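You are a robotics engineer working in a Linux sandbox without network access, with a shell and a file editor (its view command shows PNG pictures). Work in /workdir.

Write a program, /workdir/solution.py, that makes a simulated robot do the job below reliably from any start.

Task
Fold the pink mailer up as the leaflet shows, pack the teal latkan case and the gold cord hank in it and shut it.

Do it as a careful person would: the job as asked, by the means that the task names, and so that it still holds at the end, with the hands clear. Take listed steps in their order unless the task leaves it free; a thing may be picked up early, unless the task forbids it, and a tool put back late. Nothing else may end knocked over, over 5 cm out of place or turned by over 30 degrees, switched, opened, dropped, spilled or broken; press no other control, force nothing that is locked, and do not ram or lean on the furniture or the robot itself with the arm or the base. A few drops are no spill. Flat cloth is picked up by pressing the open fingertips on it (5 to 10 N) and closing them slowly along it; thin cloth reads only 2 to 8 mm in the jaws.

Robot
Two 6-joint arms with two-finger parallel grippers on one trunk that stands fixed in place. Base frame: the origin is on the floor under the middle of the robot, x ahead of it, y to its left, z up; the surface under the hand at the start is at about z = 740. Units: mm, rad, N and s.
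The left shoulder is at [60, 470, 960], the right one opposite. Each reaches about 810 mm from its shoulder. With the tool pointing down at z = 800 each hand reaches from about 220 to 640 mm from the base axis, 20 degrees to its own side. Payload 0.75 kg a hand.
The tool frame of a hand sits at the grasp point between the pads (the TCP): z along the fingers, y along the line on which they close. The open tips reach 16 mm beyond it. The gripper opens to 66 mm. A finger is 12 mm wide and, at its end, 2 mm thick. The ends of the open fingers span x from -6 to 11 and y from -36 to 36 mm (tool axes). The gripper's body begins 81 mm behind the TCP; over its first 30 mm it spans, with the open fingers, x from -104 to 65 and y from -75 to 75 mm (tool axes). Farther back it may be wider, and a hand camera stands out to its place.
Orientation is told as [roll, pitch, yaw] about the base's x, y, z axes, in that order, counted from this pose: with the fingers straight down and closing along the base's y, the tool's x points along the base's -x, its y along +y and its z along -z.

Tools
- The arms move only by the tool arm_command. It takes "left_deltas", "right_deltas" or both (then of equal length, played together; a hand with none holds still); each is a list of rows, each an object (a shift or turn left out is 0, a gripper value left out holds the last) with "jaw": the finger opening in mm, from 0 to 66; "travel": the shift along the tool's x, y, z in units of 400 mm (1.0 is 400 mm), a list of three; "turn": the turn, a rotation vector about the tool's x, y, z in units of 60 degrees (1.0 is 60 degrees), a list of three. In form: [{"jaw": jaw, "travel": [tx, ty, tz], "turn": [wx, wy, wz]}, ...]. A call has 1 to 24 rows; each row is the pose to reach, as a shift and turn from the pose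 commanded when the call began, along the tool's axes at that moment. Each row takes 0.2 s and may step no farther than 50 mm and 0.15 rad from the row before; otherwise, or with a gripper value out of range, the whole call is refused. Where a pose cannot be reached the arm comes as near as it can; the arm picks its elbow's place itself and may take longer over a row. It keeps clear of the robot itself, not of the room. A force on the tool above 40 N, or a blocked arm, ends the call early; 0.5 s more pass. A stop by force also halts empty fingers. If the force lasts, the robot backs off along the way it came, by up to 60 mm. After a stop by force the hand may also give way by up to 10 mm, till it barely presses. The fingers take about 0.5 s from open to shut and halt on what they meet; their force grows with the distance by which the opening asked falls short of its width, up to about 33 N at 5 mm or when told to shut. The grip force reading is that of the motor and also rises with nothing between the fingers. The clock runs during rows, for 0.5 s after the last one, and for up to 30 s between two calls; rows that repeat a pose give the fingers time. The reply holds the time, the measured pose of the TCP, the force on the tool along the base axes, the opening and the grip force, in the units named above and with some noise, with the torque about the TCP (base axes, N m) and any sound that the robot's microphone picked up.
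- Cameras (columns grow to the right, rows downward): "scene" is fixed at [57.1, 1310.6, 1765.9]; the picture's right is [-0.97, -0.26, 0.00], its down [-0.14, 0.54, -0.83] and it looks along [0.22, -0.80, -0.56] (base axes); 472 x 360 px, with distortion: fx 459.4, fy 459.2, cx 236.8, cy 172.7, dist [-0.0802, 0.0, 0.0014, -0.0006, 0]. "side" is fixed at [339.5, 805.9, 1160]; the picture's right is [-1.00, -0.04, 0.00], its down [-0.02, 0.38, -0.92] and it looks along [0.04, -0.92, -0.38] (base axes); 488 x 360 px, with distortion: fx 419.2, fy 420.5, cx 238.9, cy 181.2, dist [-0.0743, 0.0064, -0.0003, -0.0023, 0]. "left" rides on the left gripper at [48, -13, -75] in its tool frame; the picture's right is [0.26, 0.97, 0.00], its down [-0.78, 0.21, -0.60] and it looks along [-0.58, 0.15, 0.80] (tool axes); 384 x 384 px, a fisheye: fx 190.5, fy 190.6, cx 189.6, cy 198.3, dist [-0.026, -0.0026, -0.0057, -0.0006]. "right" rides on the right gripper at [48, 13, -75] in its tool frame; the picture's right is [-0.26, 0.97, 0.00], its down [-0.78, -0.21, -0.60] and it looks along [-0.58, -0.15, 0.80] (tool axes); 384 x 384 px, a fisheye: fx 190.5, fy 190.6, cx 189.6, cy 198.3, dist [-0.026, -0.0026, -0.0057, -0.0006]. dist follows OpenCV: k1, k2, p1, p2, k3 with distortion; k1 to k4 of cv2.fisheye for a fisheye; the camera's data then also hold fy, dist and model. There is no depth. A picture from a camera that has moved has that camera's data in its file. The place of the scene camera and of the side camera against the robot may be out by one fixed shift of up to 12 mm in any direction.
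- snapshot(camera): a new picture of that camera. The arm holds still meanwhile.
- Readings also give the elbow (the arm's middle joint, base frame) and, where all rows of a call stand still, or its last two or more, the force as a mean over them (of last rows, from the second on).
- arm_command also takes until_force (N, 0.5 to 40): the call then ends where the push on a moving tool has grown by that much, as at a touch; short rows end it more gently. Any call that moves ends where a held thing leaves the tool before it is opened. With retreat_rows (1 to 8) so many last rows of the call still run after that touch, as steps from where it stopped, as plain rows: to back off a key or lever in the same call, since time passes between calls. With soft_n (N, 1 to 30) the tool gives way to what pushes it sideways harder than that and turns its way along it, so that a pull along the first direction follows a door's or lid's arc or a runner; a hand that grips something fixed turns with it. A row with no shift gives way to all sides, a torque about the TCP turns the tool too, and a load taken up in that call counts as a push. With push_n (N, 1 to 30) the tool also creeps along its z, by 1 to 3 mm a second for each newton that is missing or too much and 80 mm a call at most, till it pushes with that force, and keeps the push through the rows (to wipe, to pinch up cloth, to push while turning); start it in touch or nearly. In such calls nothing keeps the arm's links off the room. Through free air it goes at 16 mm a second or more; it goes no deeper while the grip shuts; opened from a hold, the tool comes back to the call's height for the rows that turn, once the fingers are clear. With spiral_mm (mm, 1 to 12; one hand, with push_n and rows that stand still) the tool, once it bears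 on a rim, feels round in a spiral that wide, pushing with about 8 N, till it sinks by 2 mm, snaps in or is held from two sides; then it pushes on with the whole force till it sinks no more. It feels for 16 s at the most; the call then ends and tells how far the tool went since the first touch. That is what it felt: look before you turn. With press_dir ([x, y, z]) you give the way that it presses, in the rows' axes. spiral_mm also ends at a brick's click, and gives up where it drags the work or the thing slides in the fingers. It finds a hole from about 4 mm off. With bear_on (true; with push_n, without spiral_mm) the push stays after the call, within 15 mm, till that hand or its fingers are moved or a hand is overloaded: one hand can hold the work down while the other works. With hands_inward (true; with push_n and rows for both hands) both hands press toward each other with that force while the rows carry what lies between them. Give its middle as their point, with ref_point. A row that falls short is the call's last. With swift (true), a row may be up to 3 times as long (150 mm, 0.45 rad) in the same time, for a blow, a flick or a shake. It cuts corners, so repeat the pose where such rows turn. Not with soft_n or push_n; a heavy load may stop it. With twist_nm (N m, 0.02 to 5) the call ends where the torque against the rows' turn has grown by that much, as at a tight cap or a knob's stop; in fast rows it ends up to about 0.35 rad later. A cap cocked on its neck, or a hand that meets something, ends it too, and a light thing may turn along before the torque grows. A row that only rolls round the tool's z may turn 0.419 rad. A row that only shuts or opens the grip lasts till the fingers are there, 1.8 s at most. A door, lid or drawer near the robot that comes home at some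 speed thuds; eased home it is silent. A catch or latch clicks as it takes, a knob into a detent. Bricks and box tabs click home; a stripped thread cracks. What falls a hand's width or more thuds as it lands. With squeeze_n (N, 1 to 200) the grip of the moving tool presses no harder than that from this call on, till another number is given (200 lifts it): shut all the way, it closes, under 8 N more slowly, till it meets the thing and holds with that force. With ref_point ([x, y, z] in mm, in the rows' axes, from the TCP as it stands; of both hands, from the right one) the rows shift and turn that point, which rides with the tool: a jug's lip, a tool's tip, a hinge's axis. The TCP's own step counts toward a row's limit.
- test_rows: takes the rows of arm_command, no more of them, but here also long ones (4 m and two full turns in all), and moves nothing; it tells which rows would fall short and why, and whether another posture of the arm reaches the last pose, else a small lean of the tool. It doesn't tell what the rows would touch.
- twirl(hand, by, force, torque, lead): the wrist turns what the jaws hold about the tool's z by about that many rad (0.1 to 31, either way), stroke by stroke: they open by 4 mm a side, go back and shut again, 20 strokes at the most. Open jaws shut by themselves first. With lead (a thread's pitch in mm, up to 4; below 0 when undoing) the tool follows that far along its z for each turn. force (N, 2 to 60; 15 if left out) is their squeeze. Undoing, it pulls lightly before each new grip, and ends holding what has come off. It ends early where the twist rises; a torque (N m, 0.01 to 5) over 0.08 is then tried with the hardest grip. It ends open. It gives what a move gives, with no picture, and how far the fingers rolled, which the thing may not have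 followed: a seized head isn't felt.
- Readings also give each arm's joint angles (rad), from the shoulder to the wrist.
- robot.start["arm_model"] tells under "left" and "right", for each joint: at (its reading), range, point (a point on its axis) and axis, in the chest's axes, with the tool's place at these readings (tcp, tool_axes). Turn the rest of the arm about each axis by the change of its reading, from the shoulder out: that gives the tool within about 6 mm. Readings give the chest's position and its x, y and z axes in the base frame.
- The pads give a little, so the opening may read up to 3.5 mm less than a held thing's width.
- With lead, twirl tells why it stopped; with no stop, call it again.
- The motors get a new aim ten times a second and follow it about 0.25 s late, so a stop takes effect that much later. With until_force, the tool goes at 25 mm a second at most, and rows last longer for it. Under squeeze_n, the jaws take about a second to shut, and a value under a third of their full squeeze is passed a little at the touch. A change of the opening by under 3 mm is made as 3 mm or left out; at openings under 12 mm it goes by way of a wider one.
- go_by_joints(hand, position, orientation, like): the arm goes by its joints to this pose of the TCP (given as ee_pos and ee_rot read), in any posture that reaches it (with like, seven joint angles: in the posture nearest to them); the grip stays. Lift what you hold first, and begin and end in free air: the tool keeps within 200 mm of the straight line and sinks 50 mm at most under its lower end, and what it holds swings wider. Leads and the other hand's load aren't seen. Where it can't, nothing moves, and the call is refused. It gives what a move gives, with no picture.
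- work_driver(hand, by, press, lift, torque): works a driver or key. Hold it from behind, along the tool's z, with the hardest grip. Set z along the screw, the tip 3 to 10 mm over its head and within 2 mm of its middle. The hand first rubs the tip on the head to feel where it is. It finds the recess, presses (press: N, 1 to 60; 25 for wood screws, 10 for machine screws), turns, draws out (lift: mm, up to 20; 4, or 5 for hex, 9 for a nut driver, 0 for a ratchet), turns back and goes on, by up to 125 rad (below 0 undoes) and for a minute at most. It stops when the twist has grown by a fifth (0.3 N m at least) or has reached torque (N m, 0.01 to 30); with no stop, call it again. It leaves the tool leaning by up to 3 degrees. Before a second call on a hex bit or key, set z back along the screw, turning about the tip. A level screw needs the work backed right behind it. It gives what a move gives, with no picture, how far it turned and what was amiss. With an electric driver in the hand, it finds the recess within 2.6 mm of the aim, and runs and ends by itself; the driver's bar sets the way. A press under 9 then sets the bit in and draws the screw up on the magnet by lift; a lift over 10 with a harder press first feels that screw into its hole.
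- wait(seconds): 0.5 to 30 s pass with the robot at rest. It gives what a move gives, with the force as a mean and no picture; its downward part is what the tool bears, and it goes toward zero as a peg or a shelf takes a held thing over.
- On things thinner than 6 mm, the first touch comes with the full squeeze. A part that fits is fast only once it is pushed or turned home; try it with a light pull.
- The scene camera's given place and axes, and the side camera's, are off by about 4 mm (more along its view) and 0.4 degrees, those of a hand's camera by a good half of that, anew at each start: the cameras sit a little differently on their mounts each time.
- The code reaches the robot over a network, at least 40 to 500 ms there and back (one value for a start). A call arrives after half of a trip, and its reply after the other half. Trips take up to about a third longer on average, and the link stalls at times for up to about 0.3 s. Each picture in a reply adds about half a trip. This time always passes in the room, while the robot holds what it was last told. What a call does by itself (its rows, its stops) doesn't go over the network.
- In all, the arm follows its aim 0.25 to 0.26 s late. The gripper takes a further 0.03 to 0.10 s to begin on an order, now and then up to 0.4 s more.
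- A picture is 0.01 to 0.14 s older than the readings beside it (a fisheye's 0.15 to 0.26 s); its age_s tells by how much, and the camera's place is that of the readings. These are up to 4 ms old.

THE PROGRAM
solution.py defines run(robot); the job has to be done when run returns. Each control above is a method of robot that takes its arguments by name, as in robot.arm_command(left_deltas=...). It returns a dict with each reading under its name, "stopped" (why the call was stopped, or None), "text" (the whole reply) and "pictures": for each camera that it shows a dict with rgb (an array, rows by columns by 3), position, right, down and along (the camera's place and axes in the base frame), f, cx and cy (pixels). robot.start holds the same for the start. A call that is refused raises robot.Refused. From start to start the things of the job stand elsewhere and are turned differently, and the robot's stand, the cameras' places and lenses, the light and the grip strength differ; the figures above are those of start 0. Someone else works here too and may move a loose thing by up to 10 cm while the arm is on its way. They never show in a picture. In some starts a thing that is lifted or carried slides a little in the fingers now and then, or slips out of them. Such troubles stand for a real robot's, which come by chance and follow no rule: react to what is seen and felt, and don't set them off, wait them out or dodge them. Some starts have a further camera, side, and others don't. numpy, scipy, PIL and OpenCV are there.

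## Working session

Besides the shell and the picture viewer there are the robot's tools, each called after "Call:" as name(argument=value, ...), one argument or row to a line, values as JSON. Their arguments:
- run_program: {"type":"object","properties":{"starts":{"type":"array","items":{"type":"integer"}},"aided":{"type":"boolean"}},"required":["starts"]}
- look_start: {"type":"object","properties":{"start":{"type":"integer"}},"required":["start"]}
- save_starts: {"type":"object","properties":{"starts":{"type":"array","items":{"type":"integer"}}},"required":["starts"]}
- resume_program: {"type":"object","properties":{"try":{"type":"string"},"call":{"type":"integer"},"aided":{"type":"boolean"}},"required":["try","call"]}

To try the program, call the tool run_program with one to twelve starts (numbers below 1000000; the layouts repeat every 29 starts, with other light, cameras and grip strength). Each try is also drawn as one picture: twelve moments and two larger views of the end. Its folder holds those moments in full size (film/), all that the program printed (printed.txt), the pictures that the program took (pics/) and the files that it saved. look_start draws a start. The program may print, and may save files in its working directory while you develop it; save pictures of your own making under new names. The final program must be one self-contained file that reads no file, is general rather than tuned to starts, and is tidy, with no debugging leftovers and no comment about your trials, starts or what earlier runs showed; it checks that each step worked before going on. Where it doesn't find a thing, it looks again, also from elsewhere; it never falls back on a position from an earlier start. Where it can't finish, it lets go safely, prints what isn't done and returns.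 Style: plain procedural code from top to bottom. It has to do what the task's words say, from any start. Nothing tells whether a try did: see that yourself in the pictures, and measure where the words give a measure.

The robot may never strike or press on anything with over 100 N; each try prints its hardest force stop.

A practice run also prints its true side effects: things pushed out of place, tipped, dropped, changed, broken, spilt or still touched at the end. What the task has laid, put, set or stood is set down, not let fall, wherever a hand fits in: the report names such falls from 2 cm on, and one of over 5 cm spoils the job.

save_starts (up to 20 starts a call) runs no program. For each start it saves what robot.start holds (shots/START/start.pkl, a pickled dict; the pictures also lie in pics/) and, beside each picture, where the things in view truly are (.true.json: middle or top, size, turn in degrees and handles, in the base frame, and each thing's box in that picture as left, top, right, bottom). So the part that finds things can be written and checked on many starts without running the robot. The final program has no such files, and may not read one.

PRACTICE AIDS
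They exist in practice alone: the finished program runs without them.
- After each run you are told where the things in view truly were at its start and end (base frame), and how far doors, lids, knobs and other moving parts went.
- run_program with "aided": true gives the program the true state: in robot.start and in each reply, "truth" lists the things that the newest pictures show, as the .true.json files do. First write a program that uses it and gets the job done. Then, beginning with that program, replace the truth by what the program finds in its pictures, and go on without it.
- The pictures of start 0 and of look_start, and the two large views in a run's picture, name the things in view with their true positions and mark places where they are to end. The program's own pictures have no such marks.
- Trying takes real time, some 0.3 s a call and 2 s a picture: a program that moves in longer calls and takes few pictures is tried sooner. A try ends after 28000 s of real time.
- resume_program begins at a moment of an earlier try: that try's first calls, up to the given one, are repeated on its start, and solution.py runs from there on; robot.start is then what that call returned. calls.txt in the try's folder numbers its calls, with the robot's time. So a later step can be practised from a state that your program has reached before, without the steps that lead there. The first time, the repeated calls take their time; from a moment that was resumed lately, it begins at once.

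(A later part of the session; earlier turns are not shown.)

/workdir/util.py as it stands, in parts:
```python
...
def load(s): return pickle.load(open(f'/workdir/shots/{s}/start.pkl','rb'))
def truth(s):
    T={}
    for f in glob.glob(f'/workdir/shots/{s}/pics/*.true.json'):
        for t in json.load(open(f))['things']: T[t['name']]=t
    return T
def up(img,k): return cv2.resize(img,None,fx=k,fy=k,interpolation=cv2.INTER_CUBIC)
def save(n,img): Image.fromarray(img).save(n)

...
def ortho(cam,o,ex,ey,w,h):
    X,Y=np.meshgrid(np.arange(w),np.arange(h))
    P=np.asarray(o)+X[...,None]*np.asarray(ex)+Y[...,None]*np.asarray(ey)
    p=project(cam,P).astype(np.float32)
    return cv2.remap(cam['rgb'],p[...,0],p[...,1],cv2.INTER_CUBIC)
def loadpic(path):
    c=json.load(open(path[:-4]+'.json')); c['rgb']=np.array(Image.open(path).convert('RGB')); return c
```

```bash
cd /workdir; ls runs runs/003_start0 runs/003_start0/pics runs/003_start0/film; grep -v '^left_\|^right_\|^chest' runs/003_start0/printed.txt | cut -c1-600; cat runs/003_start0/calls.txt | cut -c1-200
```

```text
runs:
003_start0

runs/003_start0:
calls.txt
film
film.png
pics
printed.txt
solution.py

runs/003_start0/film:
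00_0s.png
01_0s.png
02_7s.png
03_7s.png
04_13s.png
05_13s.png
06_18s.png
07_18s.png
08_23s.png
09_23s.png
10_26s.png
11_26s.png

runs/003_start0/pics:
000_left.json
000_left.png
000_right.json
000_right.png
000_scene.json
000_scene.png
000_side.json
000_side.png
003_right.json
003_right.png
006_right.json
006_right.png
008_right.json
008_right.png
010_right.json
010_right.png
012_right.json
012_right.png
015_right.json
015_right.png
017_right.json
017_right.png
018_side.json
018_side.png
021_right.json
021_right.png
022_side.json
022_side.png
025_side.json
025_side.png
/workdir/runs/003_start0 ['.link', 'solution.py', 'printed.txt', 'pics'] True ['Refused', 'start']
GO left [ 350.  300. 1000.] [0, 0, 0] -> [350.5, 297.6, 996.6] [-0.1  0.7  0.1] [2.5, -2.8, 0.6] None 2.4 []
t: 2.4
left joints allow a turn about the tool's z of: [3.491, -2.443]
GO right [ 560. -100. 1000.] [0, -15, 0] -> [526.5, -107.4, 1007.8] [  0.5 -13.2   0.1] [-4.3, -2.4, -0.7] None 4.8 []
dict_keys(['stopped', 'text', 'taken', 'truth', 'pictures'])
GO right [ 620. -200.  960.] [0, -15, 0] -> [586.0, -207.8, 943.9] [ -0.7 -11.2   0. ] [8.6, 4.0, 0.9] None 6.6 []

GO right [ 620. -100.  960.] [0, -15, 0] -> [585.4, -158.2, 962.3] [  0.3 -12.8   0.1] [-2.5, -1.9, -0.4] None 8.1 []

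GO right [620.   0. 960.] [0, -15, 0] -> [584.0, -156.5, 962.0] [  0.2 -12.8   0. ] [-2.4, -1.7, 0.1] None 9.3 []

GO right [580. -50. 870.] [0, -15, 0] -> [537.1, -205.3, 856.5] [ -0.7 -11.2   0.3] [6.2, 3.9, -0.4] None 11.1 []

GO right [ 580. -200.  870.] [0, -15, 0] -> [538.4, -353.0, 860.1] [  0.  -11.4   0. ] [4.7, 1.9, -1.2] None 13.2 []

GO right [400. -50. 900.] [0, 20, 0] -> [362.5, -206.7, 909.3] [ 0.  21.8  0.1] [-2.9, -3.1, -0.9] None 15.7 []
GO right [ 420. -230.  800.] [0, 0, 0] -> [376.7, -379.1, 805.8] [0.5 3.  0.2] [3.0, 0.7, -0.8] None 18.2 []
GO right [ 560. -330.  790.] [0, 0, 0] -> [514.2, -478.0, 792.7] [1.  2.2 0.1] [-3.7, 0.0, 0.4] None 20.5 []
GO right [ 560. -330.  730.] [0, 0, 0] -> [515.7, -479.6, 755.9] [1.  2.3 0.2] [-0.3, 0.1, 1.4] stopped in row 3 (right hand): the force on the tool changed by as much as was asked; the commanded pose now lies on the row's line, as far along as the tool got 23.1 []
t: 23.1
right joints allow a turn about the tool's z of: [2.967, -2.967]
stopped in row 3 (right hand): the force on the tool changed by as much as was asked; the commanded pose now lies on the row's line, as far along as the tool got
t: 25.0
t: 25.8
right joints allow a turn about the tool's z of: [2.967, -2.967]
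1 2.4 s arm_command
2 4.8 s arm_command
3 4.9 s snapshot
4 6.6 s arm_command
5 6.8 s snapshot
6 8.1 s arm_command
7 8.2 s snapshot
8 9.3 s arm_command
9 9.5 s snapshot
10 11.1 s arm_command
11 11.3 s snapshot
12 13.2 s arm_command
13 13.3 s snapshot
14 15.7 s arm_command
15 15.8 s snapshot
16 16.1 s snapshot
17 18.2 s arm_command
18 18.4 s snapshot
19 18.5 s snapshot
20 20.5 s arm_command
21 23.1 s arm_command
22 23.3 s snapshot
23 25.0 s wait
24 25.8 s arm_command
```

View /workdir/runs/003_start0/film.png

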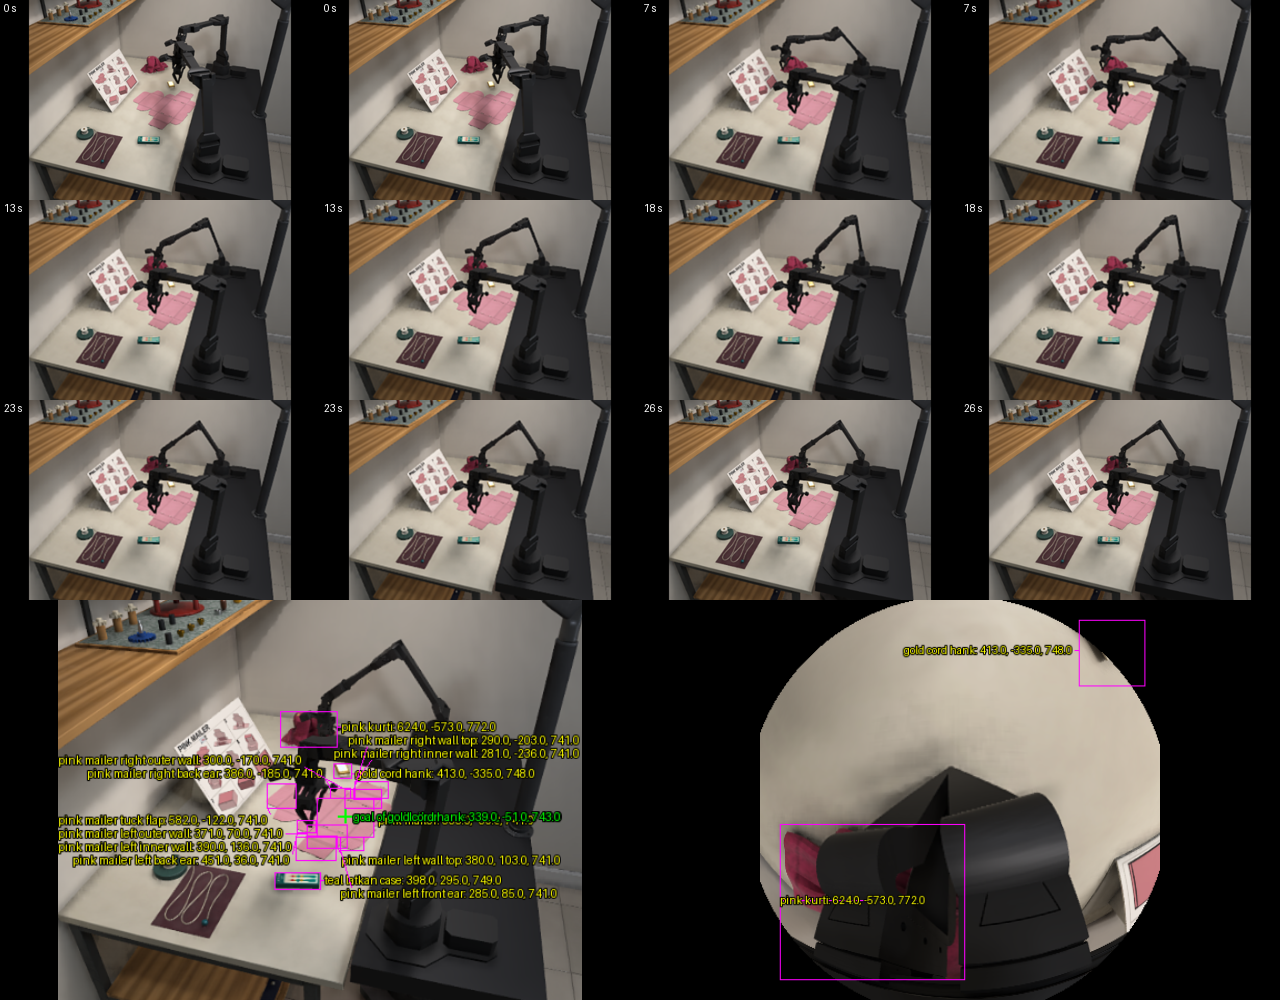

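```bash
cd /workdir; python3 -c "
from util import *
ims=[]
for n in ('008','012'):
    c=loadpic(f'runs/003_start0/pics/{n}_right.png')
    ims.append(up(c['rgb'],2.5)[::-1,::-1])
save('v/m.png',np.hstack(ims))
"
```

```text
(no output)
```

View /workdir/v/m.png

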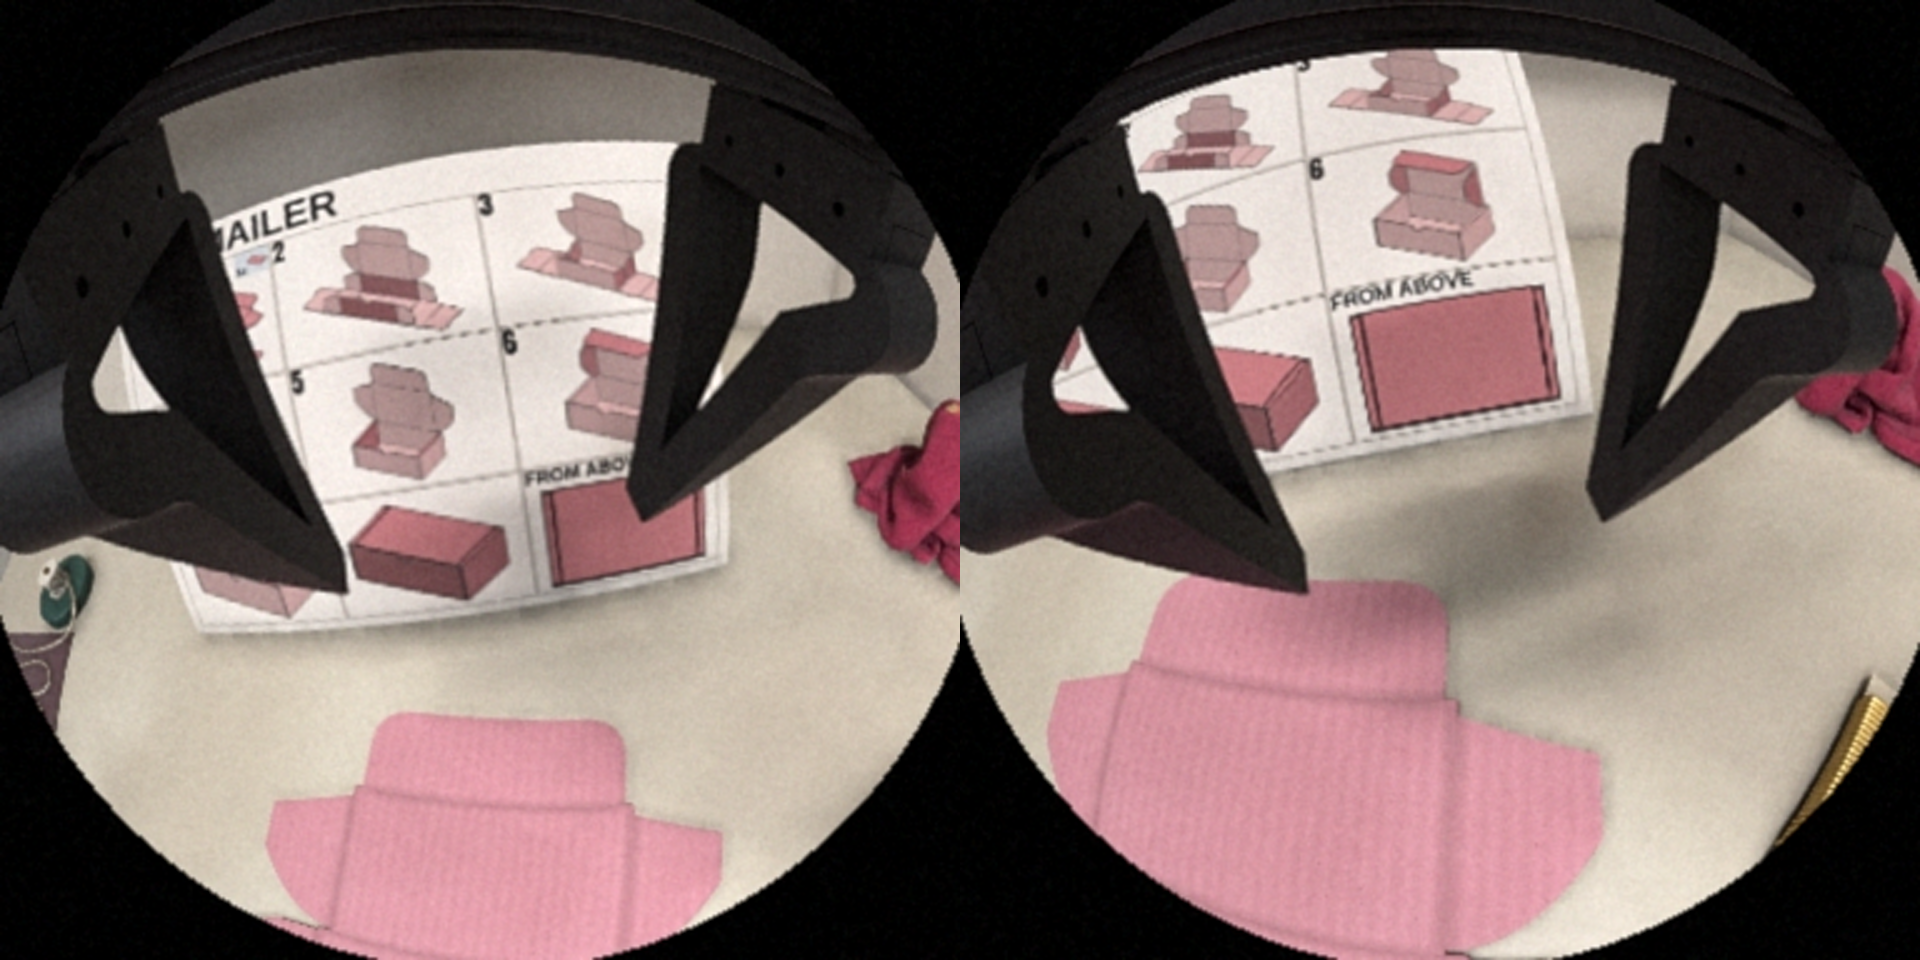

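```bash
cd /workdir
mkdir -p src; cat > src/kin.py <<'E'
import numpy as np
from scipy.spatial.transform import Rotation as Rot
R0=np.diag([-1.,1,-1])
def rv(w): return Rot.from_rotvec(w).as_matrix()
def eul(e): return Rot.from_euler('xyz',e).as_matrix()@R0
def pose(r,h): return np.array(r[h+'_ee_pos']), eul(r[h+'_ee_rot'])
J6=[0,1,3,4,5,6]
def mkarm(start,h):
    m=start['arm_model'][h]; c=np.array([0,0,960.])
    ax=np.array(m['axis'])[J6]; ax/=np.linalg.norm(ax,axis=1,keepdims=True)
    return dict(at=np.array(m['at'])[J6],pt=np.array(m['point'])[J6]+c,ax=ax,tcp=np.array(m['tcp'])+c,R=Rot.from_matrix(np.array(m['tool_axes']).T).as_matrix(),rng=np.array(m['range'])[J6])
def fk(a,q,jac=False):
    R=np.eye(3); t=np.zeros(3); A=[];P=[]
    for j in range(6):
        A.append(R@a['ax'][j]); P.append(R@a['pt'][j]+t)
        Q=rv(a['ax'][j]*(q[j]-a['at'][j])); t=t+R@(a['pt'][j]-Q@a['pt'][j]); R=R@Q
    p=R@a['tcp']+t
    if not jac: return p,R@a['R']
    A=np.array(A); return p,R@a['R'],np.vstack([np.cross(A,p-np.array(P)).T,A.T])
def ik(a,p,R,q):
    q=np.array(q,float)
    for i in range(50):
        p1,R1,J=fk(a,q,True); e=np.r_[(p-p1)/300,Rot.from_matrix(R@R1.T).as_rotvec()]; J[:3]/=300
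        if np.abs(e).max()<1e-6: break
        d=np.linalg.solve(J.T@J+1e-5*np.eye(6),J.T@e); q+=d*min(1,0.3/np.abs(d).max())
    return q,np.abs(e).max()
E
cat > solution.py <<'E'
import sys,pickle; sys.path.insert(0,'/workdir/src')
from kin import *
def run(robot):
    H=('left','right'); A={h:mkarm(robot.start,h) for h in H}; log=[]
    cmd={}
    for h,s in zip(H,(1,-1)):
        p=np.array([350,s*200,900.]); r=robot.go_by_joints(hand=h,position=list(p),orientation=[0,0,0]); cmd[h]=(p,R0)
        print(r['text'])
    rng=np.random.default_rng(0)
    def go(T):
        n=1;D={}
        for h,(p,R) in T.items():
            p0,Ra=cmd[h]; D[h]=(Ra.T@(p-p0),Rot.from_matrix(Ra.T@R).as_rotvec())
            n=max(n,int(max(np.linalg.norm(D[h][0])/20,np.linalg.norm(D[h][1])/0.1))+1)
        r=robot.arm_command(**{h+'_deltas':[dict(travel=list(d*(i+1)/n/400),turn=list(w*(i+1)/n/(np.pi/3))) for i in range(n)] for h,(d,w) in D.items()})
        cmd.update(T); log.append((dict(cmd),{k:v for k,v in r.items() if k!='pictures'})); return r
    for i in range(24):
        T={}
        for h,s in zip(H,(1,-1)):
            T[h]=(np.array([rng.uniform(300,420),s*rng.uniform(130,260),rng.uniform(820,900)]),eul([-s*rng.uniform(0,.6),rng.uniform(-.4,.3),rng.uniform(-.5,.5)]))
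        go(T)
        if i%2==0:
            for h in H: 
                r=robot.snapshot(camera=h); log[-1][1]['pic_'+h]=r['pictures'][h]
            r=robot.wait(seconds=1);log.append((dict(cmd),{k:v for k,v in r.items() if k!='pictures'}))
        for k in range(3):
            go({h:(cmd[h][0]+rng.normal(0,3,3),rv(rng.normal(0,.01,3))@cmd[h][1]) for h in H})
    pickle.dump((A,log),open('log.pkl','wb'))
E
```

```text
(no output)
```

Call:
run_program(
  starts=[18],
)

```text
start 18: the program ran to its end; ended at 183 s after 134 calls; force stops 0; side effects: none; picture: runs/004_start18/film.png
truly, at the start (base frame, mm): pink mailer middle [314.0, 49.0, 741.0], turned -91.0 degrees; teal latkan case middle [396.0, 345.0, 749.0], turned 25.0 degrees; pink mailer inside top [318.0, 49.0, 743.0], turned -91.0 degrees; gold cord hank middle [410.0, -287.0, 748.0], turned -156.0 degrees; pink mailer left back ear middle [404.0, 162.0, 741.0], turned to 0.0 degrees (shut 90.0, open 0.0); pink mailer left outer wall middle [317.0, 174.0, 741.0], turned to -0.0 degrees (shut 90.0, open 0.0); pink mailer left wall top middle [318.0, 209.0, 741.0], turned to 0.0 degrees (shut 90.0, open 0.0); pink mailer left inner wall middle [319.0, 243.0, 741.0], turned to 0.0 degrees (shut 90.0, open 0.0); pink mailer left lid wing middle [492.0, 150.0, 741.0], turned to 0.0 degrees (shut 90.0, open 0.0); pink mailer back wall middle [402.0, 47.0, 741.0], turned to -0.0 degrees (shut 90.0, open 0.0); pink mailer left front ear middle [231.0, 166.0, 741.0], turned to -0.0 degrees (shut 90.0, open 0.0); pink mailer lid middle [489.0, 45.0, 741.0], turned to -0.0 degrees (shut 90.0, open 0.0); pink mailer right outer wall middle [311.0, -76.0, 741.0], turned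 to -0.0 degrees (shut 90.0, open 0.0); pink mailer right wall top middle [310.0, -111.0, 741.0], turned to 0.0 degrees (shut 90.0, open 0.0); pink mailer right front ear middle [225.0, -64.0, 741.0], turned to -0.0 degrees (shut 90.0, open 0.0); pink mailer right inner wall middle [309.0, -145.0, 741.0], turned to 0.0 degrees (shut 90.0, open 0.0)
truly, at the end (base frame, mm): pink mailer middle [314.0, 49.0, 741.0], turned -91.0 degrees; teal latkan case middle [396.0, 345.0, 749.0], turned 25.0 degrees; pink mailer inside top [318.0, 49.0, 743.0], turned -91.0 degrees; gold cord hank middle [410.0, -287.0, 748.0], turned -156.0 degrees; pink mailer left inner wall middle [319.0, 243.0, 741.0], turned to 0.0 degrees (shut 90.0, open 0.0); pink mailer left wall top middle [318.0, 209.0, 741.0], turned to 0.0 degrees (shut 90.0, open 0.0); pink mailer left back ear middle [404.0, 162.0, 741.0], turned to 0.0 degrees (shut 90.0, open 0.0); pink mailer left outer wall middle [317.0, 174.0, 741.0], turned to -0.0 degrees (shut 90.0, open 0.0); pink mailer left lid wing middle [492.0, 150.0, 741.0], turned to 0.0 degrees (shut 90.0, open 0.0); pink mailer right inner wall middle [309.0, -145.0, 741.0], turned to 0.0 degrees (shut 90.0, open 0.0); pink mailer left front ear middle [231.0, 166.0, 741.0], turned to -0.0 degrees (shut 90.0, open 0.0); pink mailer right wall top middle [310.0, -111.0, 741.0], turned to 0.0 degrees (shut 90.0, open 0.0); pink mailer back wall middle [402.0, 47.0, 741.0], turned to -0.0 degrees (shut 90.0, open 0.0); pink mailer right back ear middle [398.0, -68.0, 741.0], turned to 0.0 degrees (shut 90.0, open 0.0); pink mailer right outer wall middle [311.0, -76.0, 741.0], turned to -0.0 degrees (shut 90.0, open 0.0); pink mailer lid middle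 [489.0, 45.0, 741.0], turned to -0.0 degrees (shut 90.0, open 0.0)
truly, parts that move: pink mailer left back ear turns from 90 (shut) to 0 (open) degrees: 0 at the start, 0 to 0 on the way, 0 at the end; pink mailer left outer wall turns from 90 (shut) to 0 (open) degrees: -0 at the start, -0 to -0 on the way, -0 at the end; pink mailer left wall top turns from 90 (shut) to 0 (open) degrees: 0 at the start, 0 to 0 on the way, 0 at the end; pink mailer left inner wall turns from 90 (shut) to 0 (open) degrees: 0 at the start, 0 to 0 on the way, 0 at the end; pink mailer left lid wing turns from 90 (shut) to 0 (open) degrees: 0 at the start, 0 to 0 on the way, 0 at the end; pink mailer back wall turns from 90 (shut) to 0 (open) degrees: -0 at the start, -0 to -0 on the way, -0 at the end; pink mailer left front ear turns from 90 (shut) to 0 (open) degrees: -0 at the start, -0 to -0 on the way, -0 at the end; pink mailer lid turns from 90 (shut) to 0 (open) degrees: -0 at the start, -0 to -0 on the way, -0 at the end
t: 1.3
left_ee_pos: [350.3, 201.8, 889.6]
left_ee_rot: [0.021, 0.021, 0.0]
left_force: [3.6, -1.8, -0.8]
left_moment: [0.03, 0.05, 0.02]
left_grip_width: 66.0
left_finger_force: 0.1
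left_joint angles: [0.747, 0.272, 0.0, 1.798, 0.0, 1.101, 0.745]
left_elbow: [161.1, 376.0, 1233.1]
right_ee_pos: [278.1, -82.1, 1042.6]
right_ee_rot: [-0.01, 0.007, 0.004]
right_force: [-1.2, -1.0, -1.1]
right_moment: [0.06, -0.08, 0.01]
right_grip_width: 66.0
right_finger_force: 0.0
right_joint angles: [1.059, 0.309, 0.0, 1.215, 0.0, 1.632, 1.054]
right_elbow: [132.0, -341.0, 1228.0]
chest position: [0.2, 0.0, 960.1]
chest axes: [[1.0, 0.0, 0.0], [0.0, 1.0, 0.0], [0.0, 0.0, 1.0]]
t: 3.1
left_ee_pos: [349.2, 202.5, 888.1]
left_ee_rot: [0.022, 0.023, 0.0]
left_force: [2.9, -2.3, -0.3]
left_moment: [0.05, 0.08, -0.04]
left_grip_width: 66.0
left_finger_force: 0.1
left_joint angles: [0.747, 0.271, 0.0, 1.805, 0.0, 1.096, 0.745]
left_elbow: [161.1, 376.0, 1233.1]
right_ee_pos: [348.3, -200.0, 886.6]
right_ee_rot: [-0.023, 0.026, -0.005]
right_force: [3.1, 3.8, -0.6]
right_moment: [-0.05, 0.1, -0.04]
right_grip_width: 66.0
right_finger_force: 0.0
right_joint angles: [0.752, 0.279, 0.0, 1.799, 0.003, 1.1, 0.754]
right_elbow: [161.9, -374.9, 1232.0]
chest position: [0.2, 0.0, 960.1]
chest axes: [[1.0, 0.0, 0.0], [0.0, 1.0, 0.0], [0.0, 0.0, 1.0]]
```

```bash
cd /workdir; cat > an1.py <<'E'
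import sys,pickle; sys.path.insert(0,'src')
from kin import *
import matplotlib
E
python3 an1.py 2>&1 | tail -1
cat > an1.py <<'E'
import sys,pickle; sys.path.insert(0,'src')
from kin import *
np.set_printoptions(precision=1,suppress=True,linewidth=200)
A,log=pickle.load(open('runs/004_start18/log.pkl','rb'))
for h in ('left','right'):
    a=A[h]; E=[];QC=[];QM=[];F=[]
    for cmd,r in log:
        q=np.array(r[h+'_joint angles'])[J6]; p,R=fk(a,q); pm,Rm=pose(r,h)
        E.append(np.r_[p-pm,1000*Rot.from_matrix(R@Rm.T).as_rotvec()])
        qc,e=ik(a,*cmd[h],q); QC.append(qc);QM.append(q);F.append(r[h+'_force'])
    print(h,np.mean(E,0),np.std(E,0))
    QC=np.array(QC)*1000;QM=np.array(QM)*1000
    if h=='left':
      for i in range(1,30): print(np.round(QC[i]-QC[i-1]).astype(int),np.round(QM[i]-QM[i-1]).astype(int),np.round(QM[i]-QC[i]).astype(int),np.array(F[i]))
    d=np.diff(QC,axis=0);e=(QM-QC)[1:]
    for j in range(6): print(j,[(round(e[m,j].mean(),1),round(e[m,j].std(),1)) for m in (d[:,j]>60,d[:,j]<-60)])
E
python3 an1.py | sed 's/np.float64//g'
```

```text
ModuleNotFoundError: No module named 'matplotlib'
left [-0.   0.  -0.   0.2  0.2 -0. ] [0.3 0.3 0.3 0.9 1.  1.2]
[0 0 0 0 0 0] [ 0  2 -6  0  0  3] [ 4  7  7 -3  4 -1] [-2.6  1.7  1.4]
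[ 10 -11  35   7 -33  -2] [  5   0  21   4 -31   4] [-1 17 -7 -6  6  5] [ 2.6 -2.3  1.3]
[ -6   4   2   6 -14 -10] [  0   0   2   5 -12  -5] [ 5 13 -6 -7  8 10] [ 1.6 -0.9  1. ]
[ 12 -10   6 -22  -2  40] [  5   1  12 -16  -9  33] [-2 24 -1 -1  2  3] [ 2.9 -2.   0.3]
[ -71 -296  252   26  182 -920] [ -62 -281  246   24  176 -913] [ 7 39 -7 -3 -4 10] [ 4.1 -3.3 -0.6]
[  7  -6 -11   6  16   4] [ -2 -10   2   6  14  -5] [-1 35  6 -3 -6  1] [ 1.9 -1.1 -1.8]
[ -5  -8 -10   7   5   1] [ 0 -9 -2  5 11  1] [ 4 34 14 -5  0  1] [-0.6  0.8 -2.7]
[  8 -17  15 -11  -3  31] [  2 -16  -1  -9   0  28] [-3 35 -2 -3  3 -3] [ 3.  -2.8  0.2]
[-160  178 -135   56 -211  626] [-151  145 -121   54 -206  630] [ 6  2 12 -5  7  2] [-4.   1.8  0.4]
[0 0 0 0 0 0] [ 0  2 -5  0  0  2] [ 6  4  7 -5  7  4] [-3.   1.5  0.8]
[  6 -15  31   1 -18   4] [  0   2  17   2 -14   0] [ 0 21 -7 -4 11  0] [ 2.9 -0.8  0.7]
[-14   0   2  16  -3 -32] [-10   0   4  16  -7 -26] [ 4 22 -5 -4  7  6] [ 2.7 -1.8  1.2]
[-8  5 -9 -7 19 11] [-7 -2  0 -5  5  7] [ 6 14  4 -2 -7  1] [ 0.9 -1.4 -0.9]
[ 243  -35  -70 -310  -49 -448] [ 234   -7  -63 -304  -35 -443] [-4 42 12  5  7  6] [ 0.2  0.4 -2.9]
[-11   2  12  29 -26 -28] [ -4  -2   0  17 -30 -32] [ 4 38  0 -7  2  2] [ 3.4 -2.5 -1.3]
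[-15   5 -20   9  23 -16] [-15  -1 -10  11  19 -14] [ 4 33 10 -5 -1  4] [-1.4  0.5 -1.9]
[ 8 -1 -5 -4  1 15] [ 1  0 -6  2  7  9] [-3 33  9  1  4 -2] [-1.4  2.4 -1.8]
[ -89   22  110  755  -89 -334] [ -83    0   98  741  -92 -326] [  4  11  -3 -14   1   6] [ 1.5 -0.7  0.9]
[0 0 0 0 0 0] [ 0  0  2  4 -2  0] [  4  11  -1 -10  -1   6] [ 1.2 -0.9  1. ]
[ -2   0   3  19 -14  -9] [-2  0  2 24 -7 -9] [ 4 11 -2 -4  6  6] [ 0.3 -1.   1.4]
[ 12  14 -26 -48  16  34] [  2   7  -9 -40   5  19] [-6  4 16  4 -5 -9] [-4.   3.2  0.3]
[  2   5   7  30 -11  -6] [ 5  7 -4 11  0  7] [ -3   6   4 -15   6   4] [-2.7  2.6  0.2]
[   2  -11 -158 -615  425  485] [   3   -2 -146 -592  412  478] [-2 14 16  8 -7 -3] [-3.3  2.9 -1.3]
[  6   8 -23 -11  13  14] [  2   0 -21 -12  13   9] [-6  6 18  7 -7 -7] [-2.9  3.3 -0.7]
[ -1  -9  19  -8 -22  -8] [  2   0  -2 -11  -9   2] [-3 15 -3  3  6  3] [ 2.8 -1.9  1.3]
[  8  17 -13  -9   7   9] [  7   5   4 -10  -2   3] [-5  3 14  2 -3 -3] [-4.2  3.8  0.1]
[  22   20   70  158 -105  256] [ 22  24  45 148 -92 259] [ -4   7 -11  -8  10   0] [ 0.7 -0.7  1.6]
[0 0 0 0 0 0] [0 2 2 4 0 0] [-4  9 -9 -4 10  0] [ 0.  -0.4  1.5]
[-23  -7  10  34 -12 -45] [-13   2   8  31 -13 -41] [  6  18 -11  -6   9   4] [ 1.8 -1.1  1. ]
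0 [((-5.0), (2.3)), ((4.9), (1.7))]
1 [((2.6), (1.6)), ((36.8), (2.6))]
2 [((-7.1), (3.0)), ((15.0), (3.8))]
3 [((-7.5), (4.6)), ((7.7), (9.3))]
4 [((-6.6), (4.3)), ((8.5), (5.3))]
5 [((-9.4), (13.9)), ((6.7), (3.3))]
right [-0.1 -0.   0.   0.   0.2  0.1] [0.3 0.3 0.3 0.9 1.  1. ]
0 [((-4.5), (3.1)), ((2.5), (2.0))]
1 [((1.2), (2.4)), ((30.5), (2.5))]
2 [((-5.0), (2.3)), ((19.6), (4.4))]
3 [((-5.6), (4.9)), ((8.5), (8.6))]
4 [((-8.2), (3.6)), ((7.0), (3.8))]
5 [((-8.4), (8.8)), ((3.9), (5.0))]
```

```bash
cd /workdir; cat > an2.py <<'E'
import sys,pickle; sys.path.insert(0,'src')
from util import *
d=load(10); T=truth(10); m=T['pink mailer']; a=np.radians(m['yaw']+90)
ims=[]
for s,cn in ((8,'side'),(18,'right')):
    d=load(s); T=truth(s); m=T['pink mailer']; a=np.radians(m['yaw']+90)
    u=np.array([np.cos(a),np.sin(a),0]); v=np.array([-np.sin(a),np.cos(a),0]); c=np.array(m['centre']); c[2]=742.6
    ims.append(ortho(d['pictures'][cn],c+300*u+240*v,-v/2,-u/2,960,880))
save('v/m.png',np.hstack(ims))
E
python3 an2.py
```

```text
(no output)
```

View /workdir/v/m.png

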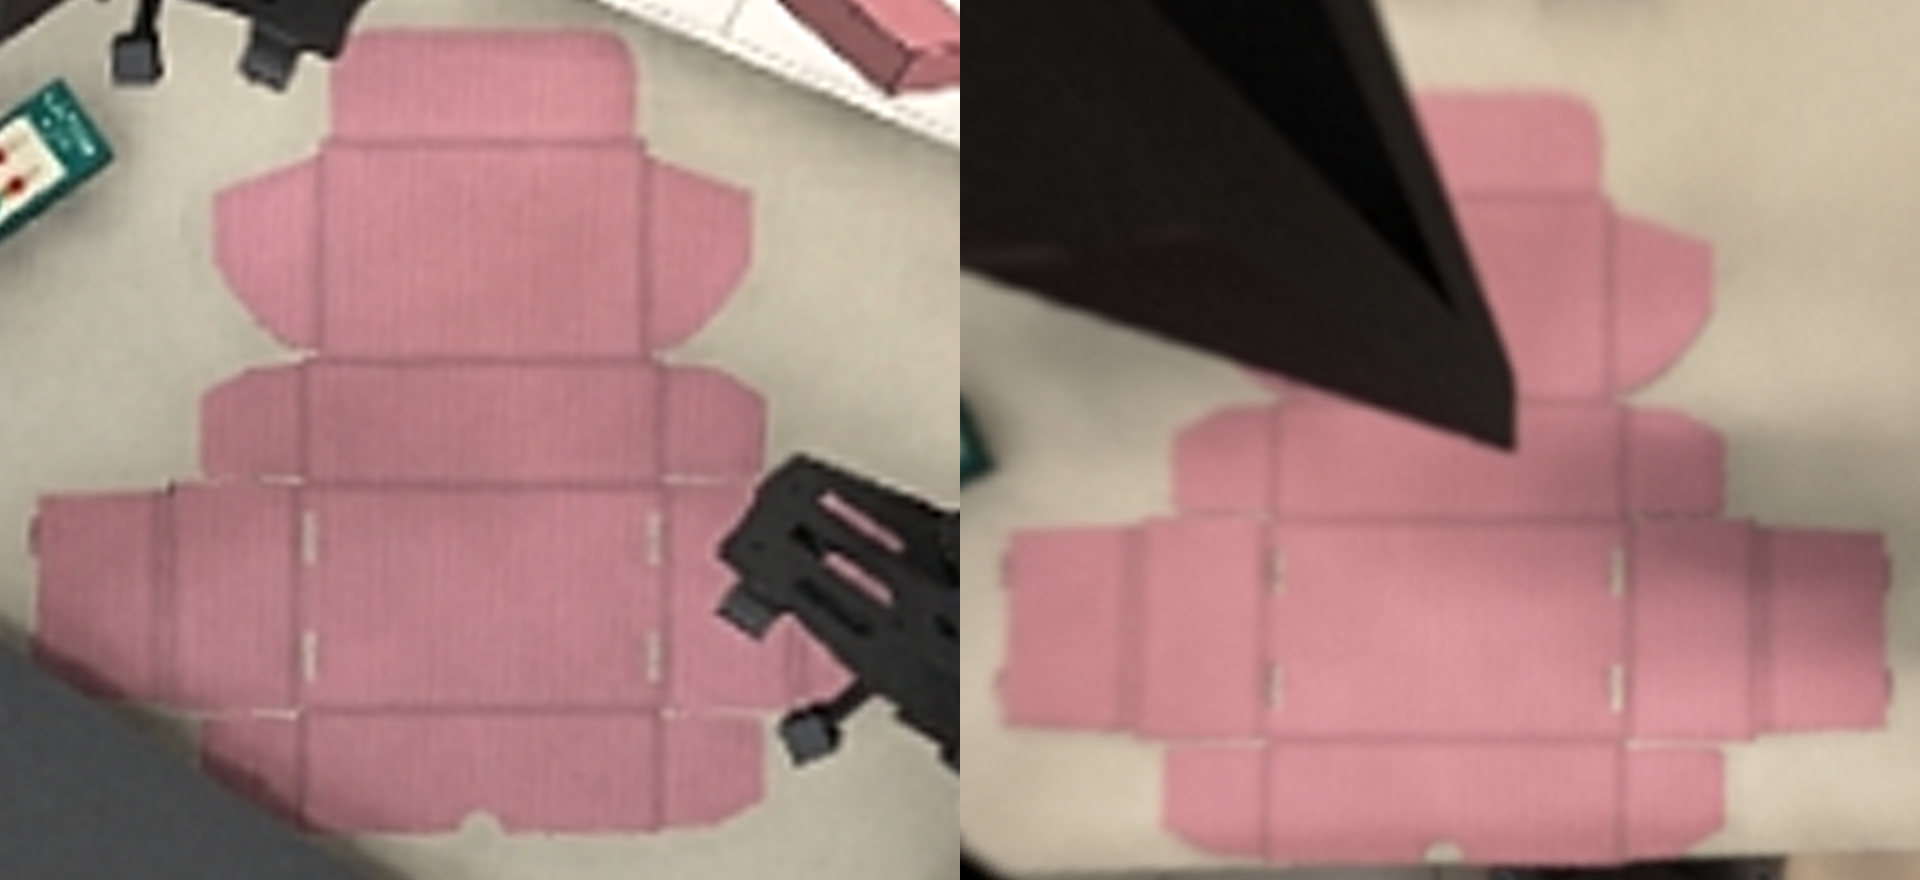

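```bash
cd /workdir
cat > src/model.py <<'E'
import numpy as np, cv2
from kin import rv, Rot
HALF=1.3
def build():
    P={}
    def add(n,par,piv,ax,poly): P[n]=dict(parent=par,pivot=np.array([*piv,0.]),axis=np.array([*ax,0.]),poly=np.array([[u,v,0.] for u,v in poly]))
    def sym(h): return h+[(u,-v) for u,v in h[::-1]]
    add('base',None,(0,0),(0,1),sym([(-56.5,93.3),(56.5,93.3)]))
    add('front','base',(-56.5,0),(0,1),sym([(-109,3),(-112,8),(-118.5,10.5),(-118.5,90),(-56.5,90)]))
    add('back','base',(56.5,0),(0,-1),sym([(56.5,90),(119.4,90)]))
    add('lid','back',(119.4,0),(0,-1),sym([(119.4,82),(229,82)]))
    add('tuck','lid',(229,0),(0,-1),sym([(229,77),(271,77),(281.5,72.5),(286,62)]))
    for s,k in ((1,'L'),(-1,'R')):
        def side(n,par,v,poly): add(n+k,par if par in P else par+k,(0,s*v),(s,0),[(a,s*b) for a,b in poly])
        side('fear','front',90,[(-60,90),(-117,90),(-117,116),(-102,141),(-60,141)])
        side('bear','back',90,[(60,90),(118,90),(118,116),(102.5,141),(60,141)])
        side('outer','base',93.3,[(-56.5,93.3),(56.5,93.3),(56.5,156.3),(-56.5,156.3)])
        side('top','outer',156.3,[(-53.5,156.3),(53.5,156.3),(53.5,163.2),(-53.5,163.2)])
        side('inner','top',163.2,[(-53.5,163.2),(53.5,163.2),(53.5,223),(-53.5,223)])
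        side('wing','lid',82,[(123,82),(222.5,82),(204,135),(170,135),(145,120),(127,100)])
    return P
PANELS=build()
def frames(ang):
    F={}
    for n,p in PANELS.items():
        if p['parent'] is None: F[n]=(np.eye(3),np.zeros(3)); continue
        R,t=F[p['parent']]; Q=rv(p['axis']*np.radians(ang.get(n,0.)))
        F[n]=(R@Q,t+R@(p['pivot']-Q@p['pivot']))
    return F
def lens(cam,X):
    x,y,z=X[...,0],X[...,1],X[...,2]; k=cam['dist']
    if cam['model']=='fisheye':
        r=np.hypot(x,y)+1e-9; th=np.minimum(np.arctan2(r,z),1.45); t2=th*th
        s=th*(1+t2*(k[0]+t2*(k[1]+t2*(k[2]+t2*k[3]))))/r; a,b=x*s,y*s
    else:
        z=np.maximum(z,1e-3); a,b=x/z,y/z; r2=np.minimum(a*a+b*b,1.5); g=1+r2*(k[0]+r2*(k[1]+r2*k[4]))
        a,b=a*g+2*k[2]*a*b+k[3]*(r2+2*a*a), b*g+k[2]*(r2+2*b*b)+2*k[3]*a*b
    return np.stack([cam['f']*a+cam['cx'],cam['fy']*b+cam['cy']],-1)
def campose(cam): return np.array(cam['position'],float), Rot.from_matrix(np.array([cam['right'],cam['down'],cam['along']]).T).as_matrix()
def outline(step=5):
    X=[];N=[]
    for n,p in PANELS.items():
        Q=p['poly']; sg=np.sign(np.cross(Q,np.roll(Q,-1,0))[:,2].sum())
        for a,b in zip(Q,np.roll(Q,-1,0)):
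            L=np.linalg.norm(b-a); k=max(1,int(L/step)); nn=sg*np.cross((b-a)/L,[0,0,1])
            for i in range(k):
                x=a+(b-a)*(i+.5)/k
                if not any(cv2.pointPolygonTest(o['poly'][:,:2].astype(np.float32),tuple((x+nn*d)[:2]),False)>=0 for o in PANELS.values() for d in (1,4.5)):
                    X.append(x);N.append(nn)
    return np.array(X),np.array(N)
OX,ON=outline()
def samp(img,p): return cv2.remap(img,p[...,0].astype(np.float32),p[...,1].astype(np.float32),cv2.INTER_LINEAR)
def fitflat(cam,c,R,ranges=(24,16,10,6,4,3,3)):
    """camera pose (c,R) in box frame"""
    im=cv2.GaussianBlur(cam['rgb'].astype(np.float32),(0,0),.7)
    pk=(im[...,0]*.6+im[...,2]*.4-im[...,1]); br=im.max(2)
    X=OX+[0,0,HALF]
    for W in ranges:
        f=lambda c,R,X:lens(cam,(X-c)@R)
        p=f(c,R,X); t=f(c,R,X+np.cross(ON,[0,0,1]))-p; n=np.c_[t[:,1],-t[:,0]]; n/=np.linalg.norm(n,axis=1,keepdims=True)
        n*=np.sign(((f(c,R,X+ON)-p)*n).sum(1))[:,None]
        s=np.arange(-W-3,W+3.01,.5); Q=p[:,None]+s[:,None]*n[:,None]
        a=samp(pk,Q); b=samp(br,Q)
        g=(a[:,:-4]-a[:,4:])/(b[:,:-4]+b[:,4:]+1)*2
        g=g[:,4:-4]; ok=(np.minimum(b[:,:-12],b[:,12:])>55)&(b[:,12:]>.6*b[:,:-12]); g=g*ok
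        i=np.clip(g.argmax(1),1,g.shape[1]-2); r=np.arange(len(i)); g0,g1,g2=g[r,i-1],g[r,i],g[r,i+1]
        d=-W+.5*(i+np.clip(.5*(g0-g2)/np.minimum(g0-2*g1+g2,-1e-6),-1,1)); use=(g1>.06)&(g0>0)&(g2>0)
        tg=((p*n).sum(1)+d)[use]; Xu=X[use]; nu=n[use]
        for it in range(4):
            res=lambda c,R:(f(c,R,Xu)*nu).sum(1)-tg
            e=res(c,R); J=np.array([res(c+v[:3],rv(v[3:]/200)@R)-e for v in np.eye(6)*.1]).T/.1
            w=1/(1+(e/(W/6))**2); H=J.T@(J*w[:,None])+np.eye(6)*(.002*W); dx=-np.linalg.solve(H,J.T@(w*e))
            c=c+dx[:3];R=rv(dx[3:]/200)@R
    return c,R,np.median(np.abs(e)),(np.abs(e)<1).sum()
E
cat > an3.py <<'E'
import sys,pickle; sys.path.insert(0,'src')
from kin import *
from model import *
from util import *
np.set_printoptions(precision=1,suppress=True,linewidth=200)
A,log=pickle.load(open('runs/004_start18/log.pkl','rb'))
B=np.array([314,49,741.3]);RB=rv([0,0,np.radians(-1.3)])
acc=0;wt=0;D={'left':[],'right':[]};ims=[]
for h in ('left','right'):
  off=None
  for cmd,r in log:
    if 'pic_'+h not in r: continue
    cam=r['pic_'+h]; c0,Rc0=campose(cam)
    c,R,e,n=fitflat(cam,RB.T@(c0-B),RB.T@Rc0,(24,24,16,16,10,10,6,4,3,3))
    c1=B+RB@c;R1=RB@R
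    pm,Rm=pose(r,h)
    print(h,c1-c0,np.degrees(Rot.from_matrix(R1@Rc0.T).as_rotvec()),round(e,2),n,Rm.T@(c0-pm))
    D[h].append((np.array(r[h+'_joint angles'])[J6],c0,Rc0,c1,R1,e,n,cmd[h]))
    U,V=np.meshgrid(300-np.arange(880)/2,240-np.arange(960)/2,indexing='ij'); X=np.stack([U,V,U*0+HALF],-1)
    im=samp(cam['rgb'].astype(np.float32),lens(cam,(X-c)@R)); w=cv2.erode((im.max(2)>60).astype(np.uint8),np.ones((15,15)))*(100/np.linalg.norm(X-c,axis=2))**6
    if e<.5: acc=acc+im*w[...,None];wt=wt+w
im=(acc/(wt[...,None]+1e-12)).astype(np.uint8); im2=im.copy()
for p in PANELS.values(): cv2.polylines(im2,[(np.c_[240-p['poly'][:,1],300-p['poly'][:,0]]*2*16).astype(np.int32)],True,(0,0,255),1,cv2.LINE_AA,4)
save('v/m.png',np.hstack([im,im2]))
pickle.dump((A,D),open('cal18.pkl','wb'))
E
python3 an3.py
```

```text
left [-0.4 -0.5  5.9] [ 1.3  1.6 -1. ] 0.27 82 [ 47.  -14.3 -75.5]
left [-1.3 -1.9  6. ] [ 1.4  1.7 -1.3] 0.33 85 [ 46.7 -13.9 -75.5]
left [-3.5  2.4  4. ] [ 0.9  0.8 -1.8] 0.29 210 [ 47.6 -13.8 -75.4]
left [-0.5 -0.6  7. ] [ 1.6  1.4 -1.2] 0.35 139 [ 47.5 -13.8 -74.9]
left [-4.  -0.8  0.8] [ 1.3  1.3 -1.4] 0.22 149 [ 47.4 -13.2 -75.3]
left [-4.1  0.   3.4] [ 1.5  1.1 -1.2] 0.3 165 [ 48.  -13.9 -75.2]
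left [-4.4 -1.5  4.7] [ 0.8  1.3 -1.6] 0.23 161 [ 47.1 -13.4 -75.2]
left [-2.  -0.2  5.7] [ 1.3  1.3 -1.4] 0.31 158 [ 46.9 -14.1 -75.7]
left [0.3 0.8 6.9] [ 1.5  1.4 -1.3] 0.33 154 [ 46.4 -14.2 -75.7]
left [-4.9 -2.3  3. ] [ 1.   1.3 -1.5] 0.26 165 [ 47.1 -14.1 -75.4]
left [-2.1 -0.9  7.7] [ 1.9  1.2 -1.2] 0.29 92 [ 46.9 -13.5 -75.7]
left [-4.1  1.9  1.6] [ 1.8  0.8 -1. ] 0.29 200 [ 47.2 -13.7 -75.3]
right [-6.6  1.7  4.3] [-1.7 -0.8  1.2] 0.23 159 [ 47.8  13.9 -74.3]
right [-6.7 -0.9  3.5] [-1.3 -1.   1.4] 0.17 202 [ 48.6  13.1 -74.4]
right [-2.5  0.4  4.9] [-1.5 -1.5  1.2] 0.22 160 [ 49.   13.4 -73.6]
right [-7.2 21.1 19.8] [-6.8 -3.1  1.1] 0.29 60 [ 46.7  13.7 -73.8]
right [-5.  15.4  9.5] [-5.  -1.7  1.4] 0.27 48 [ 48.6  13.8 -74.1]
right [-3.3  8.3  7.3] [-2.6 -2.3  0.5] 0.25 94 [ 47.6  13.5 -74.3]
right [-8.4 22.1 22.4] [-7.5 -2.8 -0.3] 0.27 36 [ 48.4  13.4 -74. ]
right [-3.9 -1.9  4.3] [-1.8 -0.9  1.4] 0.21 180 [ 49.   13.2 -74.1]
right [-8.1  4.8  6.3] [-0.8 -2.1  1.1] 0.27 97 [ 49.2  13.8 -74.3]
right [-3.8  2.9  5.3] [-1.1 -1.9  1. ] 0.27 145 [ 47.7  13.9 -74. ]
right [-5.5  1.4  3.4] [-1.  -1.7  1.1] 0.27 192 [ 48.9  14.6 -74.2]
right [-1.7  2.5  5.1] [-1.6 -1.2  0.8] 0.32 81 [ 47.5  13.7 -74.2]
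```

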